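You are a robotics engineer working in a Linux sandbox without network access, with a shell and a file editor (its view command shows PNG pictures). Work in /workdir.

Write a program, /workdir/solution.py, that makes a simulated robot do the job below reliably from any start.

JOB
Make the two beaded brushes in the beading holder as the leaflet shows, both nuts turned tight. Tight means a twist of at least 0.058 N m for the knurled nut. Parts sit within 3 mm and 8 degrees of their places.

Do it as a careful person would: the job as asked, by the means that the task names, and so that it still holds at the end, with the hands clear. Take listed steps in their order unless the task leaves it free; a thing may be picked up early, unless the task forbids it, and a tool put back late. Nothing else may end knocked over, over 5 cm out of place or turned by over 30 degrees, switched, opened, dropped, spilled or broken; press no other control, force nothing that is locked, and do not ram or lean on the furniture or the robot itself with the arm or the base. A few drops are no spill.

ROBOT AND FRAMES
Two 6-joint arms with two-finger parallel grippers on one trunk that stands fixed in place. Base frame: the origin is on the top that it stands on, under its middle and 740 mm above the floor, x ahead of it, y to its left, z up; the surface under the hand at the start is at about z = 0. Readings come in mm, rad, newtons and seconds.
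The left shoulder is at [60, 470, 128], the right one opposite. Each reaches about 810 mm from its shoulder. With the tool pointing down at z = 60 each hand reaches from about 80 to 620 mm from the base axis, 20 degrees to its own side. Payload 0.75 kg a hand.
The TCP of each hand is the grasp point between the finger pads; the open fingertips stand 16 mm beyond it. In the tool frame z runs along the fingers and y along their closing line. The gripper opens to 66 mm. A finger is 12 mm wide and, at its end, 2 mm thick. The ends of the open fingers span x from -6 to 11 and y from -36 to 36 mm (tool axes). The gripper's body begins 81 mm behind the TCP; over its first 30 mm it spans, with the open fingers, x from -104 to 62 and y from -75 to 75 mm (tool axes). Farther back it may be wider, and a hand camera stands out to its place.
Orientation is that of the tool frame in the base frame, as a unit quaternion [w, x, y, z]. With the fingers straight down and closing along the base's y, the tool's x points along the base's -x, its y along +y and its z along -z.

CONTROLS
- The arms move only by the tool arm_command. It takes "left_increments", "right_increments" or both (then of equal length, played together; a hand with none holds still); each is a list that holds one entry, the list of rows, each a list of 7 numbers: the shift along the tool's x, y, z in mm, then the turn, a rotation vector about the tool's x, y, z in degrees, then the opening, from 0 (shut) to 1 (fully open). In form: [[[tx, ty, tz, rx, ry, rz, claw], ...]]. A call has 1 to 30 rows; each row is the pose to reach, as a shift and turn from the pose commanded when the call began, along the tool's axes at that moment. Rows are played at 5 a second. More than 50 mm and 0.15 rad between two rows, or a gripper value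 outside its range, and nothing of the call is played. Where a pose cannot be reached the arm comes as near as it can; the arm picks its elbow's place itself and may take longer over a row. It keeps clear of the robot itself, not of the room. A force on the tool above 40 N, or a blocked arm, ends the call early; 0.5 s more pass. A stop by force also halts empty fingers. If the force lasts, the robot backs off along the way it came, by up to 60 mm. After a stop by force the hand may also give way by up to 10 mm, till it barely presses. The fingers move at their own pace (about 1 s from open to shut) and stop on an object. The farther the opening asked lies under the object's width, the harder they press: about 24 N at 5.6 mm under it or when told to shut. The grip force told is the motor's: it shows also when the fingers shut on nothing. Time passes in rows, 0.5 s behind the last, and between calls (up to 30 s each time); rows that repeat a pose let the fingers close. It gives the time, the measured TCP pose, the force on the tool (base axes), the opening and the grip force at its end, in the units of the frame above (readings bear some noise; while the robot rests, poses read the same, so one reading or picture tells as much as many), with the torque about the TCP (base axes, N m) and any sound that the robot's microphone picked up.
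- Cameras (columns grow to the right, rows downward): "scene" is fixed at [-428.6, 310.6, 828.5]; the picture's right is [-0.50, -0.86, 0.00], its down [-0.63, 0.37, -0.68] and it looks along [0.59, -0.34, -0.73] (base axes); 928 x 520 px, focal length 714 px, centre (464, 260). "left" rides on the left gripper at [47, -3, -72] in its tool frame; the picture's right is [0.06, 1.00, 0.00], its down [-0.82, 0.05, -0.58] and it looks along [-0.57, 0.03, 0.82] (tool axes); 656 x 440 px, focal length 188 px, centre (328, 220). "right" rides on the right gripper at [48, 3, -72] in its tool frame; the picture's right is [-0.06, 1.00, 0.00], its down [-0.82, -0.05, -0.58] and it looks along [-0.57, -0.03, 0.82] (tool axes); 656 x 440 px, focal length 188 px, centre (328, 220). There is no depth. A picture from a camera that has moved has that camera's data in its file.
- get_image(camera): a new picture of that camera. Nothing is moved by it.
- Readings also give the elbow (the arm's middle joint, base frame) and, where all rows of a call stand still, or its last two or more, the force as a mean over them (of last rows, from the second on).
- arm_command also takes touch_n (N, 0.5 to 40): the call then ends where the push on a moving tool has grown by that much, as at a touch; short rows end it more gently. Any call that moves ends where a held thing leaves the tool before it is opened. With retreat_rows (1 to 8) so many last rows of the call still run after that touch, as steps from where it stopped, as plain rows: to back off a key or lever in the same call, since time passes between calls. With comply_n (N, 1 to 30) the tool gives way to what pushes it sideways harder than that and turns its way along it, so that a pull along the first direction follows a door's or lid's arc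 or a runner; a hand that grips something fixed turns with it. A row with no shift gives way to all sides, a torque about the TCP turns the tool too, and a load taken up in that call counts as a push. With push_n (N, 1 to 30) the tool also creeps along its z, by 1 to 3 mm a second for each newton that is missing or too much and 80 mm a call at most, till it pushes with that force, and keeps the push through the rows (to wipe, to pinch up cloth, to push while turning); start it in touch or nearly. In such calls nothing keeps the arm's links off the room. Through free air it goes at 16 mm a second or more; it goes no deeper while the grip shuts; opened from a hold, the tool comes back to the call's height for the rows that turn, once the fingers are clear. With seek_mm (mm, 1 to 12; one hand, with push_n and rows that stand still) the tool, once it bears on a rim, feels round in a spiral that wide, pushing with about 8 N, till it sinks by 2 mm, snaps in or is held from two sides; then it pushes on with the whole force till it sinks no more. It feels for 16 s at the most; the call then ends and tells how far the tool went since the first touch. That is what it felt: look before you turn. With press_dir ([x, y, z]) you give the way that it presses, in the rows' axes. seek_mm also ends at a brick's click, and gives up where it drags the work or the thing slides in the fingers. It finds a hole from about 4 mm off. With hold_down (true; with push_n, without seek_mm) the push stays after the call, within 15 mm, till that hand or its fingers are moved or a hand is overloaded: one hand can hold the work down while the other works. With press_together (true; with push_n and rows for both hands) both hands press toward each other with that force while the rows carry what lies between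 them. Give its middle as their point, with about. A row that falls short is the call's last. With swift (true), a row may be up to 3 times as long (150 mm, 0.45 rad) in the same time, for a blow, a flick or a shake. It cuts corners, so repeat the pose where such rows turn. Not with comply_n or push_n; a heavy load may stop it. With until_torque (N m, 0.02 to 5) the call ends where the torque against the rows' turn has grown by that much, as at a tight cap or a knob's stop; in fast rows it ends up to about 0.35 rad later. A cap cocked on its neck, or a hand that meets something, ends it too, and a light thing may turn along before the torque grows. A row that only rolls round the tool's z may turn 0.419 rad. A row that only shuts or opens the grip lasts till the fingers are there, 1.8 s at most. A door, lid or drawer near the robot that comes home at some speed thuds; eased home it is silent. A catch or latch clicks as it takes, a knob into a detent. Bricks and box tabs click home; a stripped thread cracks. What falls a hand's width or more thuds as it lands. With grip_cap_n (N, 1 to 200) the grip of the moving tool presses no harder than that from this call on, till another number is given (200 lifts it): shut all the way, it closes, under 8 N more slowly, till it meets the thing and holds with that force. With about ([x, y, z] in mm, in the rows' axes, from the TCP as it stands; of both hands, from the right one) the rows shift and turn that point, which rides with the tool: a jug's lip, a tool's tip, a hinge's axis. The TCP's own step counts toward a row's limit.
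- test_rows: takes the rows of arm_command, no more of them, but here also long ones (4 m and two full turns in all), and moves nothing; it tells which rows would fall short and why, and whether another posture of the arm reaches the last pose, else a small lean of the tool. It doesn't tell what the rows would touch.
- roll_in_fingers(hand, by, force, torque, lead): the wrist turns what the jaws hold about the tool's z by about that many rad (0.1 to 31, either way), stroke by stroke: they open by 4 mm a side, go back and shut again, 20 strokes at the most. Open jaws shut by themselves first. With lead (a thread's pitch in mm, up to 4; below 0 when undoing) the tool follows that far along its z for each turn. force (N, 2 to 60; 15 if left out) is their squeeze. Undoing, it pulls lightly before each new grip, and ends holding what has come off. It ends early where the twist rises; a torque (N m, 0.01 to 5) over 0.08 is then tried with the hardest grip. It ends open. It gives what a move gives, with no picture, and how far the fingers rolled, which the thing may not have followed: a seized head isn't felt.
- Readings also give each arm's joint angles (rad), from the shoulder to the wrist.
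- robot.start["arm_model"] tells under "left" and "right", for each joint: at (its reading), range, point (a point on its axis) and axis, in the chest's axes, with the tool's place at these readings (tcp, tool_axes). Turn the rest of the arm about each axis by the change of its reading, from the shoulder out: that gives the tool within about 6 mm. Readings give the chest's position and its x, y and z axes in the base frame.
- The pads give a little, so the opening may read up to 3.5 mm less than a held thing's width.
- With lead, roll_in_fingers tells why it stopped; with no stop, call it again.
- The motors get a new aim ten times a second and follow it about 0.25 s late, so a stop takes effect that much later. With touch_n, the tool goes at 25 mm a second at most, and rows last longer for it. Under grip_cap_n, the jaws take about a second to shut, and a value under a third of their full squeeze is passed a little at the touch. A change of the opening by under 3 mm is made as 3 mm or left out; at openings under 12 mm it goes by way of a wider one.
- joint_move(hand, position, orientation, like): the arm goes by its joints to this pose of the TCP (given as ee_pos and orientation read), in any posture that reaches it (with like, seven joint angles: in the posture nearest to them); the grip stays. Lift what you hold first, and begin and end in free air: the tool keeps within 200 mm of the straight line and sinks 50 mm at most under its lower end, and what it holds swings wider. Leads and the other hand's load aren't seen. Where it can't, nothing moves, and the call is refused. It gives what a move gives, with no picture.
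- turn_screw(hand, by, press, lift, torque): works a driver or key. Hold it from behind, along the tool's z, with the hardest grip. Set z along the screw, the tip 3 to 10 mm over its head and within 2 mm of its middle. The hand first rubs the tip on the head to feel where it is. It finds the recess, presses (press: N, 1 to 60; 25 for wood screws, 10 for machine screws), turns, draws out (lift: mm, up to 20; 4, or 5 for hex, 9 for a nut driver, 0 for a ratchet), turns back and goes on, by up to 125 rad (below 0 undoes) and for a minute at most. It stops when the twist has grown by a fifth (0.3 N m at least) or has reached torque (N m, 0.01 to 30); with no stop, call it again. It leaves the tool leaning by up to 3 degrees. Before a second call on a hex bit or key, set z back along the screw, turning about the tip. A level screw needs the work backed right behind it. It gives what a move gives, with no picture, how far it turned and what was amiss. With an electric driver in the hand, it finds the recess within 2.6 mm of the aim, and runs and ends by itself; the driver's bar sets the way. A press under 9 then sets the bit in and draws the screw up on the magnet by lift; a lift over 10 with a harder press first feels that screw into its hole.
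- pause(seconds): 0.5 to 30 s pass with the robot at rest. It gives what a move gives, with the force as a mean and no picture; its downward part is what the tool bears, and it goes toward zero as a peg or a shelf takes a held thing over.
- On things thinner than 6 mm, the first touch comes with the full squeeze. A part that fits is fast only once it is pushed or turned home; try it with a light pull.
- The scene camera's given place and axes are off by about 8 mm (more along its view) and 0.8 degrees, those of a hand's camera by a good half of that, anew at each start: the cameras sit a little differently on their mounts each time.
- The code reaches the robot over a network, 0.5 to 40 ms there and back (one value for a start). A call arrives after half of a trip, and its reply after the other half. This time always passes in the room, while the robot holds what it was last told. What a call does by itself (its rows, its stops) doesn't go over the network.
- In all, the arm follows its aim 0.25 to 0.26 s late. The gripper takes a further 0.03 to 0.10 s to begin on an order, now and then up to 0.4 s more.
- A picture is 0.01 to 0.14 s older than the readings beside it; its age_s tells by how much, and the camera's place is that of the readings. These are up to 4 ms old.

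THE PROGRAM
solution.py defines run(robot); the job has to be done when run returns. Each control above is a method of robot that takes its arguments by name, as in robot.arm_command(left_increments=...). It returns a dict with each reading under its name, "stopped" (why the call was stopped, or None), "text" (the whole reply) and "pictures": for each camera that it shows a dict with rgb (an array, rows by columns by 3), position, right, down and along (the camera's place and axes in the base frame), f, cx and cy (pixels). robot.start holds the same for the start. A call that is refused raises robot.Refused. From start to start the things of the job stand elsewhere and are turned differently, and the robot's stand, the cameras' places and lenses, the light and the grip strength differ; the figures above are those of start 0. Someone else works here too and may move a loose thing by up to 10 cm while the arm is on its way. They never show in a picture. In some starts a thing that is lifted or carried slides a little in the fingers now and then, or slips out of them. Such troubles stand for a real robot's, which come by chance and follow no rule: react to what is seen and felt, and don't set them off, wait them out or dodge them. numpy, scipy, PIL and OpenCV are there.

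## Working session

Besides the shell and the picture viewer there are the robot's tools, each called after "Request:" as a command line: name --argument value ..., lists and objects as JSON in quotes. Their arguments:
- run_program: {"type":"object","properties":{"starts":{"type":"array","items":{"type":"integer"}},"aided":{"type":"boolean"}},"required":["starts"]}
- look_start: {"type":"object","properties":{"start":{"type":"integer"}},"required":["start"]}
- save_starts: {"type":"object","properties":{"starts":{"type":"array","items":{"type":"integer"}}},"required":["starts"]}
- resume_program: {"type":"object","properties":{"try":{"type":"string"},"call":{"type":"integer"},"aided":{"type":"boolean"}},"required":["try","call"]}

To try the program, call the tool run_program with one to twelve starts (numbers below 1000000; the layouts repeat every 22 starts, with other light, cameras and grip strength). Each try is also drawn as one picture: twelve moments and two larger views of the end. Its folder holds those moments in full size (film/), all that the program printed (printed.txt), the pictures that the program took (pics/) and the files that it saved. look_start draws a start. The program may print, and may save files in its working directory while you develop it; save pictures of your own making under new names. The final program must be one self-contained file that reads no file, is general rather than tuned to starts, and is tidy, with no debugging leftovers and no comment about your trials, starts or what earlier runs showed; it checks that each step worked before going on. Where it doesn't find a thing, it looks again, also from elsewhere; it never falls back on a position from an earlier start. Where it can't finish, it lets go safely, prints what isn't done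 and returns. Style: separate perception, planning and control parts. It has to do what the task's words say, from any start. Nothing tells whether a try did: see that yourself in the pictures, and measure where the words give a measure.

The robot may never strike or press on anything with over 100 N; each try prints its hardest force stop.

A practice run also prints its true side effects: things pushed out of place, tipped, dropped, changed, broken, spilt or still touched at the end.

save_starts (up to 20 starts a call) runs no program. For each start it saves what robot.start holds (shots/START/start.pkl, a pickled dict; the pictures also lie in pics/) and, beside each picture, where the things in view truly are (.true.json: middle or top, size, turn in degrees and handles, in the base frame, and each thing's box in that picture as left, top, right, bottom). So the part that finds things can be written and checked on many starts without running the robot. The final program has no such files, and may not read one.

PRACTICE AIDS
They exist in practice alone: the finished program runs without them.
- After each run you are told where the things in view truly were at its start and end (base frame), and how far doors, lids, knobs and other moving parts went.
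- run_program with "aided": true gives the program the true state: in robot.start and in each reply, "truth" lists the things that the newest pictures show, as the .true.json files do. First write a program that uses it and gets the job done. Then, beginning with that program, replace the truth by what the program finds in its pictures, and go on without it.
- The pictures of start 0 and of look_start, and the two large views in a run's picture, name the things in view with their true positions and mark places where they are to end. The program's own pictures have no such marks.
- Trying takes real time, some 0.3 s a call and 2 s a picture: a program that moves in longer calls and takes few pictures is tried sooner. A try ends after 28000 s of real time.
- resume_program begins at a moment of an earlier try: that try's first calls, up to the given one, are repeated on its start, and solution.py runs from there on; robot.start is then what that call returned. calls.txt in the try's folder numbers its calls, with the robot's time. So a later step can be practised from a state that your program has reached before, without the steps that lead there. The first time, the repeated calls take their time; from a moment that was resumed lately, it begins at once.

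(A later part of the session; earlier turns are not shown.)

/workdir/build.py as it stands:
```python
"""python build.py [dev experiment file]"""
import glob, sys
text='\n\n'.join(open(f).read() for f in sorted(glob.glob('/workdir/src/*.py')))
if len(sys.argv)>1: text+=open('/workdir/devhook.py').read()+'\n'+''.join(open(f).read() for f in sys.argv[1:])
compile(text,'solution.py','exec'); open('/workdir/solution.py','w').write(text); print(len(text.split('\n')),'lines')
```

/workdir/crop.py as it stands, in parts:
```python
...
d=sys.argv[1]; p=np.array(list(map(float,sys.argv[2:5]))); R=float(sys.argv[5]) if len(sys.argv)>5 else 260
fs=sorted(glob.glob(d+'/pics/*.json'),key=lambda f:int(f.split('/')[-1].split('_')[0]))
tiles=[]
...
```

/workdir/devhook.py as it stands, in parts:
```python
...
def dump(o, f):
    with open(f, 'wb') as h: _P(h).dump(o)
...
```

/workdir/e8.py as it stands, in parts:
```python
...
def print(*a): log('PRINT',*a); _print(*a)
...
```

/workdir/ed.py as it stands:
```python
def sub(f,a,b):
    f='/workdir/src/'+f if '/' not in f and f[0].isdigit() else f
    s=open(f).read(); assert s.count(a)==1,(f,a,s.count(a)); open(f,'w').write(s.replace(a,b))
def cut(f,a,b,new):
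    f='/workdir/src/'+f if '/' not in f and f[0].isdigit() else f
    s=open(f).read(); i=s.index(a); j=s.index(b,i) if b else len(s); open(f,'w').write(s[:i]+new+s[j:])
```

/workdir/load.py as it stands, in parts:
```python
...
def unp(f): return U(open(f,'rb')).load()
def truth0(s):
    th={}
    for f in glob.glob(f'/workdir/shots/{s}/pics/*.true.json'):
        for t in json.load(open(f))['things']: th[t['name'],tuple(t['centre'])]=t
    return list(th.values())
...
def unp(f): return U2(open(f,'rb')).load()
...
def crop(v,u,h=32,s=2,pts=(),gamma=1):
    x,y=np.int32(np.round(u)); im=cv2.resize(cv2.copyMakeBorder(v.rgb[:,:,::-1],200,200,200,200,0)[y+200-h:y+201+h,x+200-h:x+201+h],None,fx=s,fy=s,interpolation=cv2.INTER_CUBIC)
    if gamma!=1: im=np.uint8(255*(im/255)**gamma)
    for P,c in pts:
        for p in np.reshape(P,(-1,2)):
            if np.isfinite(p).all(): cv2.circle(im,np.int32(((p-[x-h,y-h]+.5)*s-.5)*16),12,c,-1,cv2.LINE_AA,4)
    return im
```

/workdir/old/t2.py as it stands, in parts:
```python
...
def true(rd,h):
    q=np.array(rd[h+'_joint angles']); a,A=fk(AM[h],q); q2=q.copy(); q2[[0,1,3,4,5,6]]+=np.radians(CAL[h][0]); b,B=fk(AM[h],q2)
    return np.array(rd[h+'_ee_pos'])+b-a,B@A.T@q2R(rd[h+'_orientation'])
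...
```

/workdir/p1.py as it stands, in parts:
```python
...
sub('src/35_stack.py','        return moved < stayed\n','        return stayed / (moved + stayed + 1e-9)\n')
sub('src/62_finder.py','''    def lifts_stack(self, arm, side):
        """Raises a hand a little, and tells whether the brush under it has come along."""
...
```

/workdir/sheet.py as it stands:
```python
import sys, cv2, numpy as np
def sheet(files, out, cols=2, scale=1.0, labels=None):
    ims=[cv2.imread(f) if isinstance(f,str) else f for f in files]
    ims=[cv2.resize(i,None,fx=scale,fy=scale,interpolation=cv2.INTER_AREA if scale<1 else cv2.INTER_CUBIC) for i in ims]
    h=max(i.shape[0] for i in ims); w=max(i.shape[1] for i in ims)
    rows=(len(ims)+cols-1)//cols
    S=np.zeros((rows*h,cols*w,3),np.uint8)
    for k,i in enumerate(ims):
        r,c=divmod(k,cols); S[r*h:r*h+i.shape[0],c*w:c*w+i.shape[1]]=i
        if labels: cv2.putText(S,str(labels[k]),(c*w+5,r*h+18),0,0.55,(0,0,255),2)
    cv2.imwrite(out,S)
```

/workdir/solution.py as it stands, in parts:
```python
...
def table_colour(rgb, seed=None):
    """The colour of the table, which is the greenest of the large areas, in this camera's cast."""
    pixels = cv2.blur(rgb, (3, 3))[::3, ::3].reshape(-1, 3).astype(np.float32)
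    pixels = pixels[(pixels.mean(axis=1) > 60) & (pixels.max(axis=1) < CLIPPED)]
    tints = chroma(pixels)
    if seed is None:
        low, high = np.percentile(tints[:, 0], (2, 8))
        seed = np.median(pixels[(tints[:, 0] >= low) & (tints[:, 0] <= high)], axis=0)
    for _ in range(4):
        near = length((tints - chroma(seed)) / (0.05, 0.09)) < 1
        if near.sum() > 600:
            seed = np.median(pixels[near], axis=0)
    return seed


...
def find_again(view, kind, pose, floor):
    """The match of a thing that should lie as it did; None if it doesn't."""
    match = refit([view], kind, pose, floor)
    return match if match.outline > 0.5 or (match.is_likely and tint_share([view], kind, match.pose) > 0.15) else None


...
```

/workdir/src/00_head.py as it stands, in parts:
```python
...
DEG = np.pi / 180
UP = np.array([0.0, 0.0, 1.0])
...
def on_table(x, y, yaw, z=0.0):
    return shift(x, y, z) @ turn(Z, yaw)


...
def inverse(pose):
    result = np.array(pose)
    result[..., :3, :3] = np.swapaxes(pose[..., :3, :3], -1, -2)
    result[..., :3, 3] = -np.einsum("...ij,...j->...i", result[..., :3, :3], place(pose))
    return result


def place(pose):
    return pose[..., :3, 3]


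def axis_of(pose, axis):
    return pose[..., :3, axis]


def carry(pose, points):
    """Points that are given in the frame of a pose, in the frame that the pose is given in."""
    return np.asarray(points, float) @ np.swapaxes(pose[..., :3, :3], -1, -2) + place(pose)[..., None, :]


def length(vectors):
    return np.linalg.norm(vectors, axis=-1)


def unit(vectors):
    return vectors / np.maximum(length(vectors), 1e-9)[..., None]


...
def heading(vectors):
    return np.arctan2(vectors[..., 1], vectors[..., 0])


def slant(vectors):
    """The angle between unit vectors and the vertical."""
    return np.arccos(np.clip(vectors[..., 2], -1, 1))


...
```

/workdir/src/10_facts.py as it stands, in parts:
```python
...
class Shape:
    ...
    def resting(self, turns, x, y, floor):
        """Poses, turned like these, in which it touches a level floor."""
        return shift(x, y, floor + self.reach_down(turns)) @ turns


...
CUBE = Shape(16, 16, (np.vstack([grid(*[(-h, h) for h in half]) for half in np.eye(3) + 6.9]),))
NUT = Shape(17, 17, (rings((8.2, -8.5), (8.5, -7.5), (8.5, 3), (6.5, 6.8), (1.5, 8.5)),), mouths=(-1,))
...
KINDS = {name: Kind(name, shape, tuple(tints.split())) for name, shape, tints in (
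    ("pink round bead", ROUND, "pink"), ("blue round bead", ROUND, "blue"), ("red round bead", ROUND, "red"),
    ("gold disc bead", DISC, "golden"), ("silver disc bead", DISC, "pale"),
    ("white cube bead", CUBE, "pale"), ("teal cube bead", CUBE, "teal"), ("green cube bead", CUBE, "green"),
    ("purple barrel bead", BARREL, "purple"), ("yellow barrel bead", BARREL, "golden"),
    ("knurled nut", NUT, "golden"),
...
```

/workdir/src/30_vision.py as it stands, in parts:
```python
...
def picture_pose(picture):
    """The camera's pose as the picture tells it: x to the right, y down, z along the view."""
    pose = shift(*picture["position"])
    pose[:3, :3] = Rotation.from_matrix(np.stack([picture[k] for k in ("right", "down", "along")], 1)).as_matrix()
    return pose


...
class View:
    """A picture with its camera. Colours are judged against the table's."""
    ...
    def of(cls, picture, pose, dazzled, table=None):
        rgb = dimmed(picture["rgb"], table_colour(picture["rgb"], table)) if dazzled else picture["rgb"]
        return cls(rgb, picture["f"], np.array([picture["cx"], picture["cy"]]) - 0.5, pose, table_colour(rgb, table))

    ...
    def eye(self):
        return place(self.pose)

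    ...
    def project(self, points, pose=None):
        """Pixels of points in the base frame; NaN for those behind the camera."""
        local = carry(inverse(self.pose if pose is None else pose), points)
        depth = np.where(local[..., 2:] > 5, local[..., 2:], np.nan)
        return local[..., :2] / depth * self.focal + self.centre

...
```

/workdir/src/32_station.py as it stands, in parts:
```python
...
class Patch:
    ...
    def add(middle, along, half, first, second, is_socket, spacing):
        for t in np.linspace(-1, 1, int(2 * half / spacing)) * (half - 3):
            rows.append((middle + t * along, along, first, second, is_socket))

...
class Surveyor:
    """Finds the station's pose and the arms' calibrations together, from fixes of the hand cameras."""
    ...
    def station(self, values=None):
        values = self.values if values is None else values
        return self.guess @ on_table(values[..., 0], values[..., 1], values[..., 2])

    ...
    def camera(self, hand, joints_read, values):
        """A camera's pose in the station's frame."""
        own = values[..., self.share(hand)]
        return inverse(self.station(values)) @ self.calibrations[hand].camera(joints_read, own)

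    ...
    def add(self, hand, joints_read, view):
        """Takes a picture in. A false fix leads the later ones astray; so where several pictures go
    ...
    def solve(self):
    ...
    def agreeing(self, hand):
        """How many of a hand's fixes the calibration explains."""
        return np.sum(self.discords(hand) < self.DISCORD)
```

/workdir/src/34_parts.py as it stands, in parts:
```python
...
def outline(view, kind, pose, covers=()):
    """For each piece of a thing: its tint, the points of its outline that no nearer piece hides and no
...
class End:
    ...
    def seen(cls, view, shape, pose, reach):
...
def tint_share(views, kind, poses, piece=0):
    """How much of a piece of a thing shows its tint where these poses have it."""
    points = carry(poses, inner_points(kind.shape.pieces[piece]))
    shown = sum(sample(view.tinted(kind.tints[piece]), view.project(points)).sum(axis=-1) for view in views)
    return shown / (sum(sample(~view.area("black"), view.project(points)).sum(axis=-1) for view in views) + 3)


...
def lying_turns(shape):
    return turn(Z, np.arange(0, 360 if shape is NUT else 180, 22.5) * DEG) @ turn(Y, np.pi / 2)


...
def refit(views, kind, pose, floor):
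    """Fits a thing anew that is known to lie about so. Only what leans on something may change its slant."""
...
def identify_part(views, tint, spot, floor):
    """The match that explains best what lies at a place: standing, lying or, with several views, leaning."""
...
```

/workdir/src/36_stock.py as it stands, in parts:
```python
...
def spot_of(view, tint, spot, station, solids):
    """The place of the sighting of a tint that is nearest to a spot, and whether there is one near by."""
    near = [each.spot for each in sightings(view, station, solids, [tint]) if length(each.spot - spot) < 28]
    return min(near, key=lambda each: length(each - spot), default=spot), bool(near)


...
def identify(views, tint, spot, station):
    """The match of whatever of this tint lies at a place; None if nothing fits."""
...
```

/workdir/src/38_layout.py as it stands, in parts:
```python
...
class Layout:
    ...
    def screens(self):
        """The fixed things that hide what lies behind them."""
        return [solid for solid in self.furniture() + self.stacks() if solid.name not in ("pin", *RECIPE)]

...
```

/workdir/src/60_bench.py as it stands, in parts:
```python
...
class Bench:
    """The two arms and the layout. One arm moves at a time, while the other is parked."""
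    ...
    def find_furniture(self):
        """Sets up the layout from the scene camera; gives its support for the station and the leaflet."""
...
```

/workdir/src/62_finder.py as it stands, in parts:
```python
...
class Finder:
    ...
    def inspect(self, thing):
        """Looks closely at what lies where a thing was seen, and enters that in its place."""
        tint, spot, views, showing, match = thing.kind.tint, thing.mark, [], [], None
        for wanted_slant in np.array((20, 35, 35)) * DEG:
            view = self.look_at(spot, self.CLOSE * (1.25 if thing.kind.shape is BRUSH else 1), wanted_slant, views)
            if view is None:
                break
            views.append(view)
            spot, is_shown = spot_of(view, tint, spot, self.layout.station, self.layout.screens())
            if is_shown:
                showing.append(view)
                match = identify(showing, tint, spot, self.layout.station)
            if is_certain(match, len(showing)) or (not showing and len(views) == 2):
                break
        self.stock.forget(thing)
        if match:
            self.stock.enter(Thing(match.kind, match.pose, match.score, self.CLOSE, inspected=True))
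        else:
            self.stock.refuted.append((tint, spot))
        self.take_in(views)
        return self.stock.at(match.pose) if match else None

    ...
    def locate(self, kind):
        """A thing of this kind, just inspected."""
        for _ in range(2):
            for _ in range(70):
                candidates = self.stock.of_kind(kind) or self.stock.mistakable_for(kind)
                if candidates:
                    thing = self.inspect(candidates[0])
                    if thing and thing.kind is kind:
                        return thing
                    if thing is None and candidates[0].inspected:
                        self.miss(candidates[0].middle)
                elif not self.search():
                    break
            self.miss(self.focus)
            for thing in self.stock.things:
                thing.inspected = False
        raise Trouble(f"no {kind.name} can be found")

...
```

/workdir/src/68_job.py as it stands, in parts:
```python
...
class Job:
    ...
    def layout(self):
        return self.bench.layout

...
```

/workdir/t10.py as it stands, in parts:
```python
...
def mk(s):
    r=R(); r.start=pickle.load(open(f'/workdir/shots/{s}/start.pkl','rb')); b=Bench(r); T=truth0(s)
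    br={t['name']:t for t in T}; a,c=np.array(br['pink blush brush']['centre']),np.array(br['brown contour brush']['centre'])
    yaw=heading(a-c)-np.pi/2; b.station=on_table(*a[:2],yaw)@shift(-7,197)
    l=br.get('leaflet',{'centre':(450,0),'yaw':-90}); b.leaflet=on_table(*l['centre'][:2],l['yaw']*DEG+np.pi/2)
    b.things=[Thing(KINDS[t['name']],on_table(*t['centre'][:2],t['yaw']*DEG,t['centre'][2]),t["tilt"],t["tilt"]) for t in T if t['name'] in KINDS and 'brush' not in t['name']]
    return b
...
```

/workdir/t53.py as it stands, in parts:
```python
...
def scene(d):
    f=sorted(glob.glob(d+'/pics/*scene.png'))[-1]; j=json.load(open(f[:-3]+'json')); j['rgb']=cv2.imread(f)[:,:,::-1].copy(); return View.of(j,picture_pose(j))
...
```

```bash
cd /workdir && cat > t80.py <<'EOF'
from load import *
job,_=unp('runs/041_start181/ck_left3.pkl')
arm=job.bench.arms['left']; cal=arm.calibration; L=job.layout
def view(n):
    f=f'runs/040_start181/pics/{n:03d}_left'; j=json.load(open(f+'.json')); j['rgb']=cv2.imread(f+'.png')[:,:,::-1].copy()
    read=cal.nominal.solve(picture_pose(j)@inverse(cal.given_seat))
    return View.of(j,cal.camera(read),arm.is_dazzled,arm.table_colour)
if __name__=='__main__':
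  tiles=[]
  for ns in ((210,212,216),(300,304,307)):
    spot=np.array([248,144,8.]); showing=[]
    for n in ns:
        v=view(n); spot,ok=spot_of(v,'pale',spot,L.station,L.screens())
        if ok: showing.append(v)
        m=identify_part(showing,'pale',spot,0.0) if showing else None
        print(n,ok,spot,m and (m.kind.name,place(m.pose).round(1),round(slant(axis_of(m.pose,Z))/DEG),round(m.outline,2),round(m.bore,2),round(float(tint_share(showing,m.kind,m.pose)),2)), v.table)
    for turns_of in (standing_turns,lying_turns,leaning_turns):
        for k in ('white cube bead','silver disc bead'):
            kind=KINDS[k]
            ms=[refit(showing,kind,p,0.0) for p in kind.shape.resting(turns_of(kind.shape),spot[0],spot[1],2*(turns_of is leaning_turns))]
            b=max(ms,key=lambda m:m.score); print('  ',turns_of.__name__,k,place(b.pose).round(1),round(slant(axis_of(b.pose,Z))/DEG),round(heading(axis_of(b.pose,Z))/DEG),round(b.outline,2),round(b.bore,2))
    kind=KINDS['white cube bead']
    tp=max((refit(showing,kind,p,0.0) for p in kind.shape.resting(lying_turns(CUBE),248,144,0)),key=lambda m:m.score)
    print('  from true spot',place(tp.pose),heading(axis_of(tp.pose,Z))/DEG,tp.outline,tp.bore)
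    for v in showing:
        u=v.project([[248,144,8]])[0]
        tiles.append(crop(v,u,26,5,[(px,(0,0,255)) for _,_,px,_ in outline(v,m.kind,m.pose)]+[(px,(0,255,255)) for _,_,px,_ in outline(v,kind,tp.pose)]))
  cv2.imwrite('v/a.png',np.vstack([np.hstack(tiles[:3]),np.hstack(tiles[3:6])]))
EOF
timeout 300 python t80.py
```

```text
210 True [246.33 143.32   9.  ] ('white cube bead', array([247.3, 144.3,   7.9]), 90, np.float64(0.52), 0.0, 0.89) [152. 162. 127.]
212 True [248.03 144.72   9.  ] ('white cube bead', array([247.6, 144.1,   8.1]), 90, np.float64(0.54), np.float64(0.32), 0.92) [130. 139. 108.]
216 True [241.3  149.31   9.  ] ('white cube bead', array([244. , 148.2,   7.9]), 90, np.float64(0.09), np.float64(0.33), 0.56) [139. 147. 118.]
   standing_turns white cube bead [239.4 150.9   7.9] 0 -13 0.18 -1.0
   standing_turns silver disc bead [240.2 148.4   4.9] 0 82 0.1 -1.0
   lying_turns white cube bead [244.  148.2   7.9] 90 49 0.09 0.33
   lying_turns silver disc bead [243.1 146.5  11.8] 90 135 0.15 -1.0
   leaning_turns white cube bead [241.7 148.4  15.3] 33 13 0.13 -0.02
   leaning_turns silver disc bead [243.2 147.1  11.3] 13 -98 0.2 -1.0
  from true spot [247.41 143.9    8.31] 11.228720482759805 0.5562401400550149 0.3023669123649597
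300 True [248.52 144.25   9.  ] ('white cube bead', array([248.5, 144.6,   7.9]), 90, np.float64(0.66), 0.0, 0.89) [141. 151. 118.]
304 True [246.52 142.91   9.  ] ('white cube bead', array([247.8, 143.9,   8.2]), 90, np.float64(0.41), np.float64(0.53), 0.94) [135. 145. 113.]
307 True [245.24 151.49   9.  ] ('white cube bead', array([246.7, 146.2,   7.9]), 90, np.float64(0.17), np.float64(0.53), 0.62) [158. 168. 134.]
   standing_turns white cube bead [245.5 150.2   7.9] 0 -97 0.17 -1.0
   standing_turns silver disc bead [245.4 149.2   5. ] 0 65 0.12 -1.0
   lying_turns white cube bead [246.7 146.2   7.9] 90 173 0.17 0.53
   lying_turns silver disc bead [246.3 147.6  11.8] 90 30 0.18 -1.0
   leaning_turns white cube bead [244.  154.1  13.7] 22 -101 0.13 -0.53
   leaning_turns silver disc bead [241.8 152.8   7.9] 38 102 0.16 -0.82
  from true spot [247.06 143.94   8.09] 11.485585636731228 0.4540611912616465 0.5325344204902649
```

View /workdir/v/a.png

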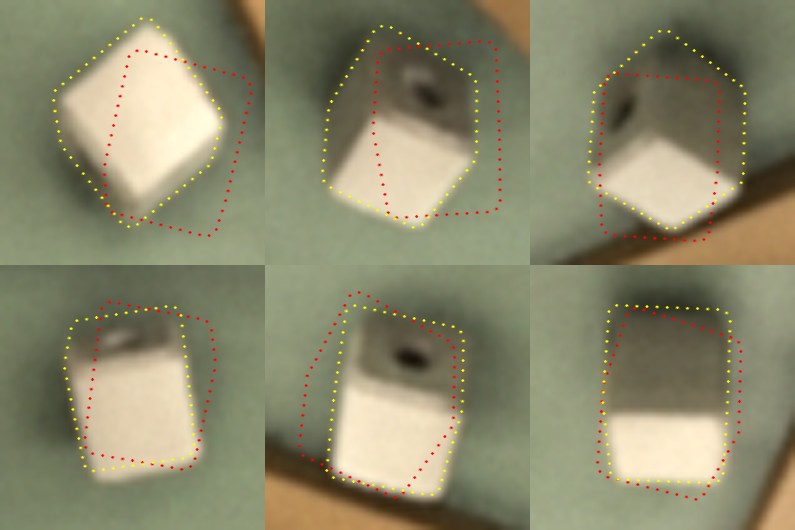

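```bash
cd /workdir && nproc && ls shots | tr '\n' ' ' | cut -c1-400; echo; ls runs/040_start181/pics | head -12; cat runs/040_start181/pics/007_left.json | head -c 700; echo; python - <<'EOF'
import json,glob
f=glob.glob('/workdir/shots/5/pics/*scene.true.json')[0]
print(json.load(open(f))['things'][3])
import pickle
s=pickle.load(open('/workdir/shots/5/start.pkl','rb')); print(s.keys()); print(s['arm_model']['left']['point'])
s=pickle.load(open('/workdir/shots/6/start.pkl','rb')); print(s['arm_model']['left']['point'])
EOF
```

```text
2
0 1 10 11 110 111 112 113 114 115 116 117 12 13 14 15 16 17 18 19 2 20 21 22 220 221 222 223 224 225 226 227 228 229 23 230 231 232 233 234 235 236 237 238 239 24 240 241 242 243 244 245 246 247 248 249 25 250 251 252 253 254 255 256 257 258 259 260 261 262 263 264 265 266 267 268 269 270 271 272 273 274 275 276 277 278 279 280 281 282 283 284 285 3 4 44 45 5 6 7 8 9 

000_left.json
000_left.png
000_right.json
000_right.png
000_scene.json
000_scene.png
001_scene.json
001_scene.png
007_left.json
007_left.png
010_left.json
010_left.png
{"position": [162.6, 213.6, 288.9], "right": [0.9, 0.4358, 0.0022], "down": [0.3931, -0.8141, 0.4274], "along": [0.1881, -0.3838, -0.9041], "f": 187.7, "cx": 328.0, "cy": 220.0, "age_s": 0.044}
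{'name': 'white cube bead', 'centre': [240.0, 147.0, 8.0], 'size': [16.0, 16.0, 16.0], 'yaw': 103.0, 'tilt': 90, 'foot_top_z': [-1.0, 17.0], 'box': [483, 220, 496, 234]}
dict_keys(['stopped', 'text', 'clock', 'left_ee_pos', 'left_orientation', 'left_wrist_force', 'left_moment', 'left_grip_width', 'left_gripper_force', 'left_joint angles', 'left_elbow', 'right_ee_pos', 'right_orientation', 'right_wrist_force', 'right_moment', 'right_grip_width', 'right_gripper_force', 'right_joint angles', 'right_elbow', 'chest position', 'chest axes', 'pictures', 'arm_model'])
[[60.0, 470.0, -48.0], [60.0, 470.0, 0.0], [60.0, 470.0, 0.0], [120.5, 397.7, 291.0], [248.6, 244.7, 304.6], [312.6, 168.2, 311.3], [311.9, 169.2, 206.6]]
[[60.0, 470.0, -48.0], [60.0, 470.0, 0.0], [60.0, 470.0, 0.0], [4.7, 492.5, 300.0], [171.3, 424.7, 387.6], [254.5, 390.7, 431.3], [254.0, 391.1, 326.6]]
```

Request:
save_starts --starts '[166,167,168,169,170,171,172,173,174,175,176,177,178,179,180,181,182,183,184,185]'

```text
shots/166: start.pkl, pics/000_scene.true.json, pics/000_right.true.json, pics/000_left.true.json
shots/167: start.pkl, pics/000_scene.true.json, pics/000_right.true.json, pics/000_left.true.json
shots/168: start.pkl, pics/000_scene.true.json, pics/000_right.true.json, pics/000_left.true.json
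shots/169: start.pkl, pics/000_scene.true.json, pics/000_right.true.json, pics/000_left.true.json
shots/170: start.pkl, pics/000_scene.true.json, pics/000_right.true.json, pics/000_left.true.json
shots/171: start.pkl, pics/000_scene.true.json, pics/000_right.true.json, pics/000_left.true.json
shots/172: start.pkl, pics/000_scene.true.json, pics/000_right.true.json, pics/000_left.true.json
shots/173: start.pkl, pics/000_scene.true.json, pics/000_right.true.json, pics/000_left.true.json
shots/174: start.pkl, pics/000_scene.true.json, pics/000_right.true.json, pics/000_left.true.json
shots/175: start.pkl, pics/000_scene.true.json, pics/000_right.true.json, pics/000_left.true.json
shots/176: start.pkl, pics/000_scene.true.json, pics/000_right.true.json, pics/000_left.true.json
shots/177: start.pkl, pics/000_scene.true.json, pics/000_right.true.json, pics/000_left.true.json
shots/178: start.pkl, pics/000_scene.true.json, pics/000_right.true.json, pics/000_left.true.json
shots/179: start.pkl, pics/000_scene.true.json, pics/000_right.true.json, pics/000_left.true.json
shots/180: start.pkl, pics/000_scene.true.json, pics/000_right.true.json, pics/000_left.true.json
shots/181: start.pkl, pics/000_scene.true.json, pics/000_right.true.json, pics/000_left.true.json
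shots/182: start.pkl, pics/000_scene.true.json, pics/000_right.true.json, pics/000_left.true.json
shots/183: start.pkl, pics/000_scene.true.json, pics/000_right.true.json, pics/000_left.true.json
shots/184: start.pkl, pics/000_scene.true.json, pics/000_right.true.json, pics/000_left.true.json
shots/185: start.pkl, pics/000_scene.true.json, pics/000_right.true.json, pics/000_left.true.json
```

Request:
save_starts --starts '[186,187,188,189]'

```text
shots/186: start.pkl, pics/000_scene.true.json, pics/000_right.true.json, pics/000_left.true.json
shots/187: start.pkl, pics/000_scene.true.json, pics/000_right.true.json, pics/000_left.true.json
shots/188: start.pkl, pics/000_scene.true.json, pics/000_right.true.json, pics/000_left.true.json
shots/189: start.pkl, pics/000_scene.true.json, pics/000_right.true.json, pics/000_left.true.json
```

```bash
cd /workdir && cat > t81.py <<'EOF'
"""offline calibration of clean runs -> v/ds_<start>.pkl with, for each part, the near views that sight it"""
from load import *
import os
def true_station(s):
    l=s%22
    return on_table(115 if l==21 else 135 if l==14 else 165,-50+(50 if l==17 else 100 if l in (1,2,13,18,19) else 0),np.pi*(l==14))
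def pic(f):
    j=json.load(open(f)); j['rgb']=cv2.imread(f.replace('.json','.png'))[:,:,::-1].copy(); return j
def make(d):
    s=int(d.split('start')[1]); st=pickle.load(open(f'shots/{s}/start.pkl','rb'))
    fs=sorted(glob.glob(d+'/pics/*.json'),key=lambda f:int(f.split('/')[-1].split('_')[0])); fs=[f for f in fs if '/000_' not in f]
    class R:
        start=st
        def get_image(s,camera): return dict(pictures=dict(scene=pic([f for f in fs if 'scene' in f][-1])))
    b=Bench(R()); b.find_furniture()
    sv=Surveyor(b.layout.station,{n:a.calibration for n,a in b.arms.items()}); recs=[]
    hand=[f for f in fs if 'scene' not in f]
    first_right=next(i for i,f in enumerate(hand) if 'right' in f)
    for i,f in enumerate(hand):
        a=b.arms['left' if 'left' in f else 'right']; cal=a.calibration; j=pic(f)
        read=cal.nominal.solve(picture_pose(j)@inverse(cal.given_seat))
        v=View.of(j,cal.camera(read),a.is_dazzled,a.table_colour); a.table_colour=v.table
        if i<first_right or (i<first_right+10 and a.name=='right'): sv.add(a.name,read,v)
        recs.append((f,a,read,v.table))
    b.layout.station=sv.station(); G=b.layout.station@inverse(true_station(s))
    T={}
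    for k in range(s%22,300,22):
        for t in truth0(k): T[t['name'],tuple(t['centre'])]=t
    parts=[dict(t,mine=carry(G,[t['centre']])[0],views=[]) for t in T.values() if t['name'] in KINDS and 'brush' not in t['name']]
    screens=b.layout.screens()
    for f,a,read,table in recs:
        pose=a.calibration.camera(read); near=[p for p in parts if length(p['mine']-place(pose))<235 and slant(unit(place(pose)-p['mine']))<52*DEG]
        if not near or np.isnan(read).any() : continue
        v=View.of(pic(f),pose,a.is_dazzled,table)
        for p in near:
            spot,ok=spot_of(v,KINDS[p['name']].tint,p['mine'],b.layout.station,screens)
            if ok and length(spot-p['mine'])<13: p['views'].append((f,pose,a.is_dazzled,table,spot))
    pickle.dump((b.layout.station,parts),open(f'v/ds_{s}.pkl','wb'))
    print(s,sv.agreeing('left'),sv.agreeing('right'),[(p['name'][:6],len(p['views'])) for p in parts],flush=True)
if __name__=='__main__':
    ds=sorted(glob.glob('runs/039_*')+glob.glob('runs/040_*'))
    for d in ds[int(sys.argv[1])::2]: make(d)
EOF
export OMP_NUM_THREADS=1 OPENBLAS_NUM_THREADS=1; (timeout 560 python t81.py 0 > v/o0.txt 2>&1 &  timeout 560 python t81.py 1 > v/o1.txt 2>&1; wait); cat v/o0.txt v/o1.txt | cut -c1-230
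```

```text
166 10 10 [('pink r', 3), ('gold d', 5), ('white ', 7), ('purple', 16), ('teal c', 5), ('yellow', 11), ('silver', 9), ('blue r', 6), ('knurle', 6), ('knurle', 12), ('red ro', 9), ('green ', 12)]
168 10 10 [('pink r', 3), ('gold d', 4), ('white ', 7), ('purple', 9), ('teal c', 4), ('silver', 3), ('blue r', 11), ('knurle', 10), ('knurle', 7), ('red ro', 4), ('green ', 8), ('yellow', 3)]
170 10 10 [('pink r', 9), ('gold d', 8), ('white ', 5), ('purple', 6), ('teal c', 6), ('yellow', 4), ('silver', 6), ('blue r', 4), ('knurle', 7), ('knurle', 14), ('red ro', 9), ('green ', 17), ('white ', 5)]
172 10 10 [('pink r', 5), ('gold d', 3), ('white ', 4), ('purple', 5), ('teal c', 3), ('yellow', 4), ('silver', 7), ('blue r', 1), ('knurle', 6), ('knurle', 11), ('green ', 8), ('red ro', 11)]
174 10 10 [('pink r', 4), ('gold d', 7), ('white ', 1), ('purple', 10), ('teal c', 4), ('yellow', 13), ('silver', 9), ('blue r', 14), ('knurle', 8), ('knurle', 11), ('green ', 7), ('red ro', 5), ('yellow', 13), ('knurle', 8)]
176 10 10 [('pink r', 3), ('gold d', 9), ('white ', 8), ('purple', 7), ('teal c', 4), ('silver', 5), ('blue r', 8), ('knurle', 5), ('knurle', 9), ('green ', 12), ('red ro', 8), ('yellow', 3)]
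178 10 10 [('pink r', 4), ('gold d', 6), ('white ', 8), ('purple', 3), ('teal c', 7), ('yellow', 3), ('silver', 9), ('blue r', 3), ('knurle', 4), ('knurle', 8), ('green ', 7), ('red ro', 10), ('white ', 8), ('purple', 3), ('yellow
180 10 10 [('pink r', 3), ('gold d', 5), ('white ', 9), ('purple', 5), ('teal c', 4), ('yellow', 4), ('silver', 7), ('blue r', 7), ('knurle', 5), ('knurle', 7), ('red ro', 6), ('green ', 5)]
182 10 10 [('pink r', 4), ('gold d', 10), ('white ', 3), ('purple', 9), ('teal c', 6), ('yellow', 6), ('silver', 7), ('blue r', 8), ('knurle', 7), ('knurle', 11), ('red ro', 13), ('green ', 10)]
184 10 10 [('pink r', 7), ('gold d', 3), ('white ', 5), ('purple', 3), ('teal c', 5), ('yellow', 9), ('silver', 6), ('blue r', 5), ('knurle', 6), ('knurle', 7), ('green ', 10), ('red ro', 5)]
186 10 10 [('pink r', 3), ('gold d', 10), ('white ', 7), ('purple', 6), ('teal c', 5), ('yellow', 20), ('silver', 8), ('blue r', 4), ('knurle', 11), ('green ', 8), ('red ro', 3), ('knurle', 9)]
188 10 10 [('pink r', 3), ('gold d', 5), ('white ', 9), ('purple', 15), ('teal c', 5), ('yellow', 11), ('silver', 10), ('blue r', 9), ('knurle', 7), ('knurle', 12), ('red ro', 8), ('green ', 14)]
167 10 10 [('pink r', 5), ('gold d', 8), ('white ', 4), ('purple', 10), ('teal c', 3), ('yellow', 6), ('silver', 7), ('blue r', 9), ('knurle', 10), ('green ', 12), ('red ro', 8), ('knurle', 4)]
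169 10 10 [('pink r', 3), ('gold d', 4), ('white ', 4), ('purple', 3), ('teal c', 5), ('yellow', 8), ('silver', 6), ('blue r', 10), ('knurle', 2), ('knurle', 10), ('green ', 8), ('red ro', 7)]
171 10 10 [('pink r', 4), ('gold d', 3), ('white ', 5), ('purple', 9), ('teal c', 6), ('yellow', 3), ('silver', 7), ('blue r', 6), ('knurle', 15), ('knurle', 10), ('red ro', 10), ('green ', 10)]
173 9 10 [('pink r', 3), ('gold d', 3), ('white ', 7), ('purple', 10), ('teal c', 4), ('yellow', 11), ('silver', 8), ('blue r', 11), ('knurle', 4), ('knurle', 12), ('green ', 14), ('red ro', 7)]
175 10 10 [('pink r', 5), ('gold d', 7), ('white ', 9), ('purple', 16), ('teal c', 7), ('yellow', 15), ('silver', 6), ('blue r', 24), ('knurle', 15), ('knurle', 22), ('green ', 13), ('red ro', 9)]
177 10 10 [('pink r', 8), ('gold d', 4), ('white ', 6), ('purple', 4), ('teal c', 3), ('yellow', 3), ('silver', 11), ('blue r', 11), ('knurle', 12), ('green ', 15), ('red ro', 9), ('knurle', 13)]
179 10 10 [('pink r', 4), ('gold d', 5), ('white ', 3), ('purple', 11), ('teal c', 7), ('yellow', 3), ('silver', 8), ('blue r', 4), ('knurle', 8), ('knurle', 8), ('red ro', 7), ('green ', 8), ('gold d', 5), ('white ', 3), ('silver
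181 10 10 [('pink r', 3), ('gold d', 10), ('white ', 11), ('purple', 2), ('teal c', 7), ('yellow', 6), ('silver', 13), ('blue r', 11), ('knurle', 6), ('knurle', 4), ('green ', 12), ('red ro', 5)]
183 10 10 [('pink r', 5), ('gold d', 7), ('white ', 6), ('purple', 8), ('teal c', 6), ('yellow', 7), ('silver', 16), ('blue r', 20), ('knurle', 14), ('knurle', 15), ('green ', 15), ('red ro', 8)]
185 10 10 [('pink r', 3), ('gold d', 4), ('white ', 6), ('purple', 5), ('teal c', 8), ('silver', 12), ('blue r', 9), ('knurle', 10), ('knurle', 8), ('green ', 6), ('red ro', 4), ('yellow', 3)]
187 10 10 [('pink r', 3), ('gold d', 8), ('white ', 7), ('purple', 8), ('teal c', 4), ('yellow', 8), ('silver', 8), ('blue r', 4), ('knurle', 11), ('knurle', 11), ('green ', 5), ('red ro', 4)]
189 10 10 [('pink r', 4), ('gold d', 8), ('white ', 2), ('purple', 7), ('teal c', 3), ('yellow', 8), ('silver', 8), ('blue r', 10), ('knurle', 9), ('green ', 10), ('red ro', 12), ('knurle', 4)]
```

```bash
cd /workdir && cat > t82.py <<'EOF'
from load import *
from t81 import pic
import collections,time
def tri(V,sz=6.,sr=2.):
    A=np.zeros((3,3)); b=np.zeros(3)
    for f,pose,dz,tb,spot in V:
        d=unit(spot-place(pose)); M=(np.eye(3)-np.outer(d,d))/sr**2+np.outer(UP,UP)/sz**2/len(V); A+=M; b+=M@spot
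    return np.linalg.solve(A,b)
def combos(p,rng,n,k):
    V=[v for v in p['views'] if length(v[4]-place(v[1]))<200]; out=[]
    C=list(itertools.combinations(range(len(V)),n)); rng.shuffle(C)
    for c in C:
        D=[unit(place(V[i][1])-p['mine']) for i in c]
        if all(a@b<np.cos(25*DEG) for a,b in itertools.combinations(D,2)):
            c=sorted(c,key=lambda i:-unit(place(V[i][1])-p['mine'])[2]); out.append([V[i] for i in c])
        if len(out)>=k: break
    return out
def parts():
    for f in sorted(glob.glob('v/ds_*.pkl')):
        st,P=pickle.load(open(f,'rb')); seen=[]
        for p in P:
            if any(length(q-p['mine'])<4 for q in seen) or p['name'][:3] in('red','gre'): continue
            seen.append(p['mine']); yield int(f[5:-4]),st,p
if __name__=='__main__':
    import random; rng=random.Random(0); E=collections.defaultdict(list)
    for s,st,p in parts():
        for n in (1,2,3):
            for V in combos(p,rng,n,8):
                S=np.array([v[4] for v in V])
                E[p['name'],n].append([length((q-p['mine'])[:2]) for q in (S[-1],S.mean(0),np.median(S,0),tri(V))])
    for k in sorted(E): e=np.array(E[k]); print(k,len(e),'p50',np.percentile(e,50,0).round(1),'p95',np.percentile(e,95,0).round(1),'max',e.max(0).round(1))
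EOF
timeout 500 python t82.py
```

```text
('blue round bead', 1) 151 p50 [1.4 1.4 1.4 1.4] p95 [7.4 7.4 7.4 7.4] max [12.8 12.8 12.8 12.8]
('blue round bead', 2) 136 p50 [1.6 1.3 1.3 1.1] p95 [6.  4.7 4.7 5.6] max [7.5 7.3 7.3 8.4]
('blue round bead', 3) 111 p50 [1.9 1.2 0.9 1. ] p95 [6.  3.4 2.2 3.5] max [7.5 5.  6.2 4.6]
('gold disc bead', 1) 120 p50 [2.1 2.1 2.1 2.1] p95 [6.5 6.5 6.5 6.5] max [11.4 11.4 11.4 11.4]
('gold disc bead', 2) 114 p50 [3.2 1.3 1.3 0.8] p95 [6.7 4.1 4.1 2.9] max [11.4  5.7  5.7  5.7]
('gold disc bead', 3) 55 p50 [3.4 1.4 1.6 0.9] p95 [11.4  3.3  2.9  2.3] max [11.4  3.8  3.5  3.1]
('knurled nut', 1) 319 p50 [1.4 1.4 1.4 1.4] p95 [5.7 5.7 5.7 5.7] max [9.6 9.6 9.6 9.6]
('knurled nut', 2) 344 p50 [1.7 1.1 1.1 0.9] p95 [5.3 3.9 3.9 4. ] max [9.5 7.8 7.8 7. ]
('knurled nut', 3) 282 p50 [2.  1.  1.1 1. ] p95 [6.2 3.3 3.9 3.4] max [9.5 5.9 6.9 5.2]
('pink round bead', 1) 83 p50 [1. 1. 1. 1.] p95 [2.3 2.3 2.3 2.3] max [12.7 12.7 12.7 12.7]
('pink round bead', 2) 48 p50 [1.1 1.  1.  0.9] p95 [2.1 2.4 2.4 2.4] max [3.  6.7 6.7 5.3]
('pink round bead', 3) 8 p50 [1.9 1.6 1.5 1.4] p95 [2.  2.2 2.  2.2] max [2.  2.3 2.  2.3]
('purple barrel bead', 1) 136 p50 [1.9 1.9 1.9 1.9] p95 [4.9 4.9 4.9 4.9] max [8.5 8.5 8.5 8.5]
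('purple barrel bead', 2) 130 p50 [2.8 1.2 1.2 0.8] p95 [4.9 3.2 3.2 3.1] max [5.4 6.  6.  6.5]
('purple barrel bead', 3) 83 p50 [3.4 1.6 1.7 1.2] p95 [5.3 2.7 3.8 2.7] max [5.4 3.8 4.3 3.4]
('silver disc bead', 1) 158 p50 [1.2 1.2 1.2 1.2] p95 [8.3 8.3 8.3 8.3] max [12. 12. 12. 12.]
('silver disc bead', 2) 163 p50 [1.1 1.1 1.1 1.1] p95 [3.1 4.9 4.9 5.6] max [8.6 7.2 7.2 8.6]
('silver disc bead', 3) 100 p50 [1.1 0.9 1.1 0.9] p95 [4.  4.1 2.7 5.1] max [6.7 5.4 8.6 7.2]
('teal cube bead', 1) 106 p50 [1. 1. 1. 1.] p95 [10.5 10.5 10.5 10.5] max [12.3 12.3 12.3 12.3]
('teal cube bead', 2) 83 p50 [1.  0.8 0.8 0.8] p95 [2.5 4.9 4.9 5.5] max [4.1 6.1 6.1 7.2]
('teal cube bead', 3) 29 p50 [1.1 0.8 0.9 0.8] p95 [3.1 3.1 1.1 3.2] max [4.1 3.4 1.4 4.7]
('white cube bead', 1) 115 p50 [1.8 1.8 1.8 1.8] p95 [5.9 5.9 5.9 5.9] max [12.9 12.9 12.9 12.9]
('white cube bead', 2) 120 p50 [2.8 1.7 1.7 1.3] p95 [7.6 4.3 4.3 3.5] max [8.4 7.9 7.9 6.6]
('white cube bead', 3) 46 p50 [3.5 1.7 1.3 1.4] p95 [8.3 3.3 2.  2.9] max [8.4 3.4 2.8 3.6]
('yellow barrel bead', 1) 122 p50 [1.5 1.5 1.5 1.5] p95 [5.1 5.1 5.1 5.1] max [12.6 12.6 12.6 12.6]
('yellow barrel bead', 2) 114 p50 [2.  1.2 1.2 0.9] p95 [5.1 2.9 2.9 3. ] max [6.1 5.8 5.8 6.3]
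('yellow barrel bead', 3) 73 p50 [2.5 1.2 1.1 0.8] p95 [6.  2.1 2.4 2. ] max [6.  2.6 3.4 4.4]
```

```bash
cd /workdir && cat > t83.py <<'EOF'
from t82 import *
import random
rng=random.Random(1); k0=int(sys.argv[1]); out=[]; t0=time.time()
def verdict(m,p):
    if m is None: return 'none',0
    tilt=slant(axis_of(m.pose,Z))/DEG; tilt=min(tilt,180-tilt) if m.kind.shape is not NUT else tilt; tt=p['tilt'] if m.kind.shape is NUT else min(p['tilt'],180-p['tilt'])
    return ('kind' if m.kind.name!=p['name'] else 'stance' if abs(tilt-tt)>15 else 'place' if length((place(m.pose)-p['mine'])[:2])>3 else 'ok'),round(float(m.outline),2),round(float(m.score),2)
for i,(s,st,p) in enumerate(parts()):
    tint=KINDS[p['name']].tint
    if not(tint in('pale','golden') or p['tilt']>10): continue
    many=4 if p['tilt']>10 else 2 if tint=='pale' else 1
    C=[V for n in (2,3) for V in combos(p,rng,n,many)]
    if i%2!=k0: continue
    for V in C:
        views=[View.of(pic(f),pose,dz,tb) for f,pose,dz,tb,spot in V]; S=[v[4] for v in V]
        r=[verdict(identify(views,tint,q,st),p) for q in [np.median(S,0),S[-1]]]
        if r[0][0]!='ok' or r[0][1]<0.45: r+=[verdict(identify(views,tint,q,st),p) for q in S[:-1]]
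        out.append((s,p['name'],p['tilt'],[v[0].split('/')[-1][:5] for v in V],r))
    pickle.dump(out,open(f'v/r83_{k0}.pkl','wb'))
print('done',len(out),time.time()-t0)
EOF
export OMP_NUM_THREADS=1 OPENBLAS_NUM_THREADS=1; (timeout 2400 python t83.py 0 > v/o0.txt 2>&1 &  timeout 2400 python t83.py 1 > v/o1.txt 2>&1; wait); cat v/o0.txt v/o1.txt | cut -c1-230
```

```text
done 197 127.46516752243042
done 143 90.3530809879303
```

```bash
cd /workdir && cat > t84.py <<'EOF'
import pickle,collections
R=sum((pickle.load(open(f'v/r83_{k}.pkl','rb')) for k in (0,1)),[])
C=collections.Counter()
for s,name,tilt,fs,r in R:
    best=r[0]
    if best[0]=='none' or best[1]<0.45:
        best=max(r,key=lambda x:x[2] if x[0]!='none' else -9)
    C['last',r[1][0]]+=1; C['median',r[0][0]]+=1; C['multi',best[0]]+=1
    if r[0][0]!='ok' or r[1][0]!='ok' or best[0]!='ok': print(s,name,tilt,fs,r)
print(sorted(C.items()))
EOF
python t84.py | cut -c1-250
```

```text
169 silver disc bead 0 ['249_l', '150_l'] [('stance', 0.31, 0.61), ('stance', 0.28, 0.58), ('stance', 0.3, 0.6)]
169 silver disc bead 0 ['249_l', '125_l', '150_l'] [('ok', 0.49, 0.59), ('stance', 0.37, 0.67)]
170 white cube bead 0 ['030_l', '224_l', '146_l'] [('ok', 0.74, 1.04), ('kind', 0.16, 0.46)]
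170 white cube bead 0 ['030_l', '221_l', '146_l'] [('ok', 0.74, 1.04), ('none', 0)]
173 silver disc bead 0 ['242_l', '232_l'] [('none', 0), ('ok', 0.41, 0.41), ('none', 0)]
173 silver disc bead 0 ['242_l', '125_l'] [('stance', 0.22, 0.52), ('ok', 0.47, 0.47), ('none', 0)]
175 silver disc bead 0 ['379_l', '364_l'] [('none', 0), ('none', 0), ('none', 0)]
176 white cube bead 0 ['225_r', '248_r'] [('stance', 0.53, 0.53), ('ok', 0.43, 0.73), ('kind', 0.28, 0.58)]
177 silver disc bead 0 ['255_l', '029_l'] [('none', 0), ('none', 0), ('none', 0)]
177 silver disc bead 0 ['248_l', '029_l', '130_l'] [('ok', 0.62, 0.62), ('stance', 0.54, 0.84)]
177 silver disc bead 0 ['255_l', '029_l', '130_l'] [('none', 0), ('none', 0), ('none', 0), ('none', 0)]
181 white cube bead 90 ['210_l', '307_l'] [('ok', 0.61, 0.61), ('none', 0)]
181 white cube bead 90 ['020_l', '304_l', '307_l'] [('ok', 0.57, 0.72), ('none', 0)]
181 white cube bead 90 ['300_l', '307_l', '216_l'] [('ok', 0.62, 0.71), ('none', 0)]
181 white cube bead 90 ['210_l', '170_l', '307_l'] [('ok', 0.49, 0.73), ('none', 0)]
186 silver disc bead 0 ['087_r', '300_r'] [('stance', 0.49, 0.79), ('stance', 0.45, 0.75), ('stance', 0.48, 0.78)]
187 silver disc bead 0 ['270_l', '239_l', '247_l'] [('kind', 0.36, 0.66), ('kind', 0.36, 0.66), ('none', 0), ('kind', 0.38, 0.68)]
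182 gold disc bead 0 ['208_l', '151_l'] [('ok', 0.8, 1.0), ('kind', 0.19, 0.49)]
182 gold disc bead 0 ['206_l', '208_l', '151_l'] [('ok', 0.78, 1.02), ('none', 0)]
187 knurled nut 0 ['528_r', '547_r'] [('place', 0.6, 0.89), ('place', 0.59, 0.88), ('place', 0.59, 0.89)]
187 knurled nut 0 ['543_r', '547_r', '525_r'] [('place', 0.74, 1.0), ('place', 0.74, 1.0), ('place', 0.74, 1.0), ('place', 0.74, 1.0)]
[(('last', 'kind'), 3), (('last', 'none'), 9), (('last', 'ok'), 322), (('last', 'place'), 2), (('last', 'stance'), 4), (('median', 'kind'), 1), (('median', 'none'), 4), (('median', 'ok'), 329), (('median', 'place'), 2), (('median', 'stance'), 4), (('
```

```bash
cd /workdir && python t84.py | tail -1; cat > t85.py <<'EOF'
from t82 import *
want={169:['249_l','150_l'],173:['242_l','232_l','125_l'],175:['379_l','364_l'],177:['255_l','029_l','130_l'],186:['087_r','300_r'],187:['270_l','239_l','247_l']}
tiles=[]
for s,st,p in parts():
    if s in want and p['name'][:3]=='sil' or s==176 and p['name'][:3]=='whi':
        for f,pose,dz,tb,spot in p['views']:
            if f.split('/')[-1][:5] in want.get(s,['225_r','248_r']):
                v=View.of(pic(f),pose,dz,tb); t=crop(v,v.project([p['mine']])[0],32,3,[(v.project([spot]),(0,0,255)),(v.project([p['mine']]),(0,255,0))])
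                cv2.putText(t,f'{s} '+f.split('/')[-1][:5],(3,14),0,0.5,(0,255,255),1); tiles.append(t)
while len(tiles)%6: tiles.append(tiles[0]*0)
cv2.imwrite('v/a.png',np.vstack([np.hstack(tiles[i:i+6]) for i in range(0,len(tiles),6)]))
EOF
python t85.py
```

```text
[(('last', 'kind'), 3), (('last', 'none'), 9), (('last', 'ok'), 322), (('last', 'place'), 2), (('last', 'stance'), 4), (('median', 'kind'), 1), (('median', 'none'), 4), (('median', 'ok'), 329), (('median', 'place'), 2), (('median', 'stance'), 4), (('multi', 'kind'), 1), (('multi', 'none'), 3), (('multi', 'ok'), 330), (('multi', 'place'), 2), (('multi', 'stance'), 4)]
```

View /workdir/v/a.png

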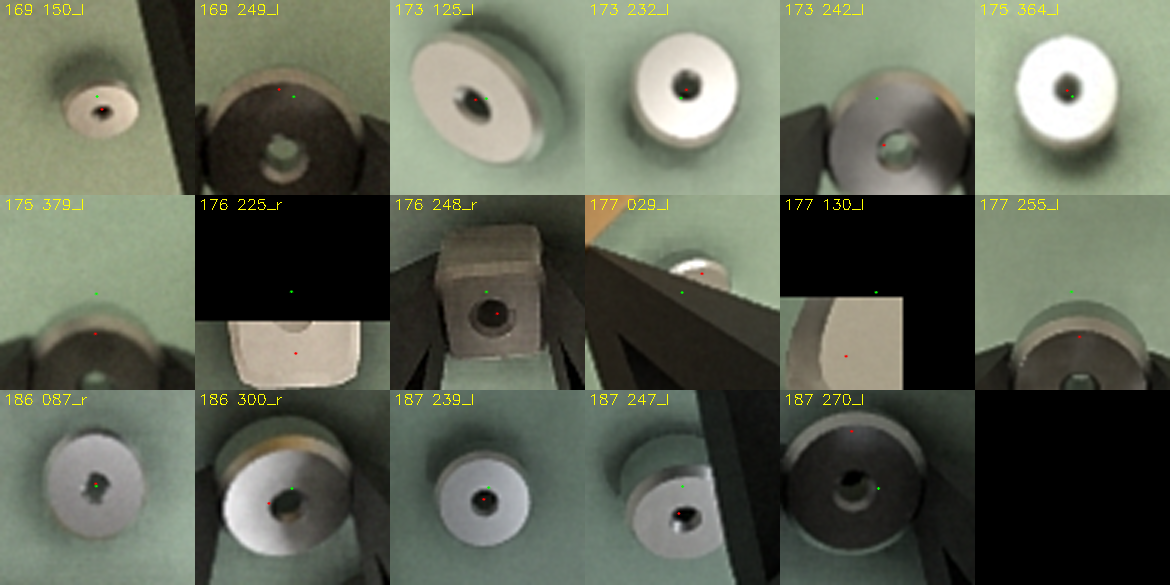

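```bash
cd /workdir && cat > w3.py <<'EOF'
from ed import sub
sub('62_finder.py','''        tint, spot, views, showing, match = thing.kind.tint, thing.mark, [], [], None
''','''        tint, spot, views, showing, spots, match = thing.kind.tint, thing.mark, [], [], [], None
''')
sub('62_finder.py','''                showing.append(view)
                match = identify(showing, tint, spot, self.layout.station)
''','''                showing.append(view)
                spots.append(spot)
                match = identify_among(showing, tint, spots, self.layout.station)
''')
sub('62_finder.py','''        for _ in range(2):
            for _ in range(70):''','''        for _ in range(4):
            for _ in range(70):''')
s=open('src/36_stock.py').read()
s+='''

def identify_among(views, tint, spots, station):
    """The match of a thing that each picture puts at a place of its own, since a lit face draws the
    sighting aside. The middle of these places is tried first."""
    starts = [np.median(spots, axis=0)] + (spots if len(spots) > 1 else [])
    return next(filter(None, (identify(views, tint, start, station) for start in starts)), None)
'''
open('src/36_stock.py','w').write(s)
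EOF
python w3.py && python build.py && cat > t86.py <<'EOF'
from t80 import *
for ns in ((210,212,216),(300,304,307)):
    spot=np.array([248,144,8.]); showing=[]; spots=[]
    for n in ns:
        v=view(n); spot,ok=spot_of(v,'pale',spot,L.station,L.screens()); showing.append(v); spots.append(spot)
        m=identify_among(showing,'pale',spots,L.station)
        print(n,m and (m.kind.name,place(m.pose).round(1),round(slant(axis_of(m.pose,Z))/DEG),round(heading(axis_of(m.pose,Z))/DEG),round(float(m.outline),2),round(float(m.bore),2)))
    for v in showing: a=find_again(v,m.kind,m.pose,0.0); print('   again',a and round(float(a.outline),2))
EOF
python t86.py; diff old/solution_ctx10c.py solution.py
```

```text
3088 lines
210 ('white cube bead', array([247.3, 144.3,   7.9]), 90, 101, 0.52, 0.0)
212 ('white cube bead', array([247.6, 144.1,   8.1]), 90, 11, 0.53, 0.32)
216 ('white cube bead', array([247.4, 143.9,   8.3]), 90, 11, 0.56, 0.3)
   again 0.56
   again 0.73
   again 0.6
300 ('white cube bead', array([248.5, 144.6,   7.9]), 90, 105, 0.66, 0.0)
304 ('white cube bead', array([247.8, 143.9,   8.1]), 90, 16, 0.43, 0.54)
307 ('white cube bead', array([247.1, 143.9,   8.1]), 90, 11, 0.46, 0.52)
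   again 0.66
   again 0.51
   again 0.68
1431a1432,1438
> def identify_among(views, tint, spots, station):
>     """The match of a thing that each picture puts at a place of its own, since a lit face draws the
>     sighting aside. The middle of these places is tried first."""
>     starts = [np.median(spots, axis=0)] + (spots if len(spots) > 1 else [])
>     return next(filter(None, (identify(views, tint, start, station) for start in starts)), None)
> 
> 
2447c2454
<         tint, spot, views, showing, match = thing.kind.tint, thing.mark, [], [], None
---
>         tint, spot, views, showing, spots, match = thing.kind.tint, thing.mark, [], [], [], None
2456c2463,2464
<                 match = identify(showing, tint, spot, self.layout.station)
---
>                 spots.append(spot)
>                 match = identify_among(showing, tint, spots, self.layout.station)
2484c2492
<         for _ in range(2):
---
>         for _ in range(4):
```

```bash
cd /workdir && cp -r src old/src_ctx10d && cp solution.py old/solution_ctx10d.py && python build.py e8.py
```

```text
3222 lines
```

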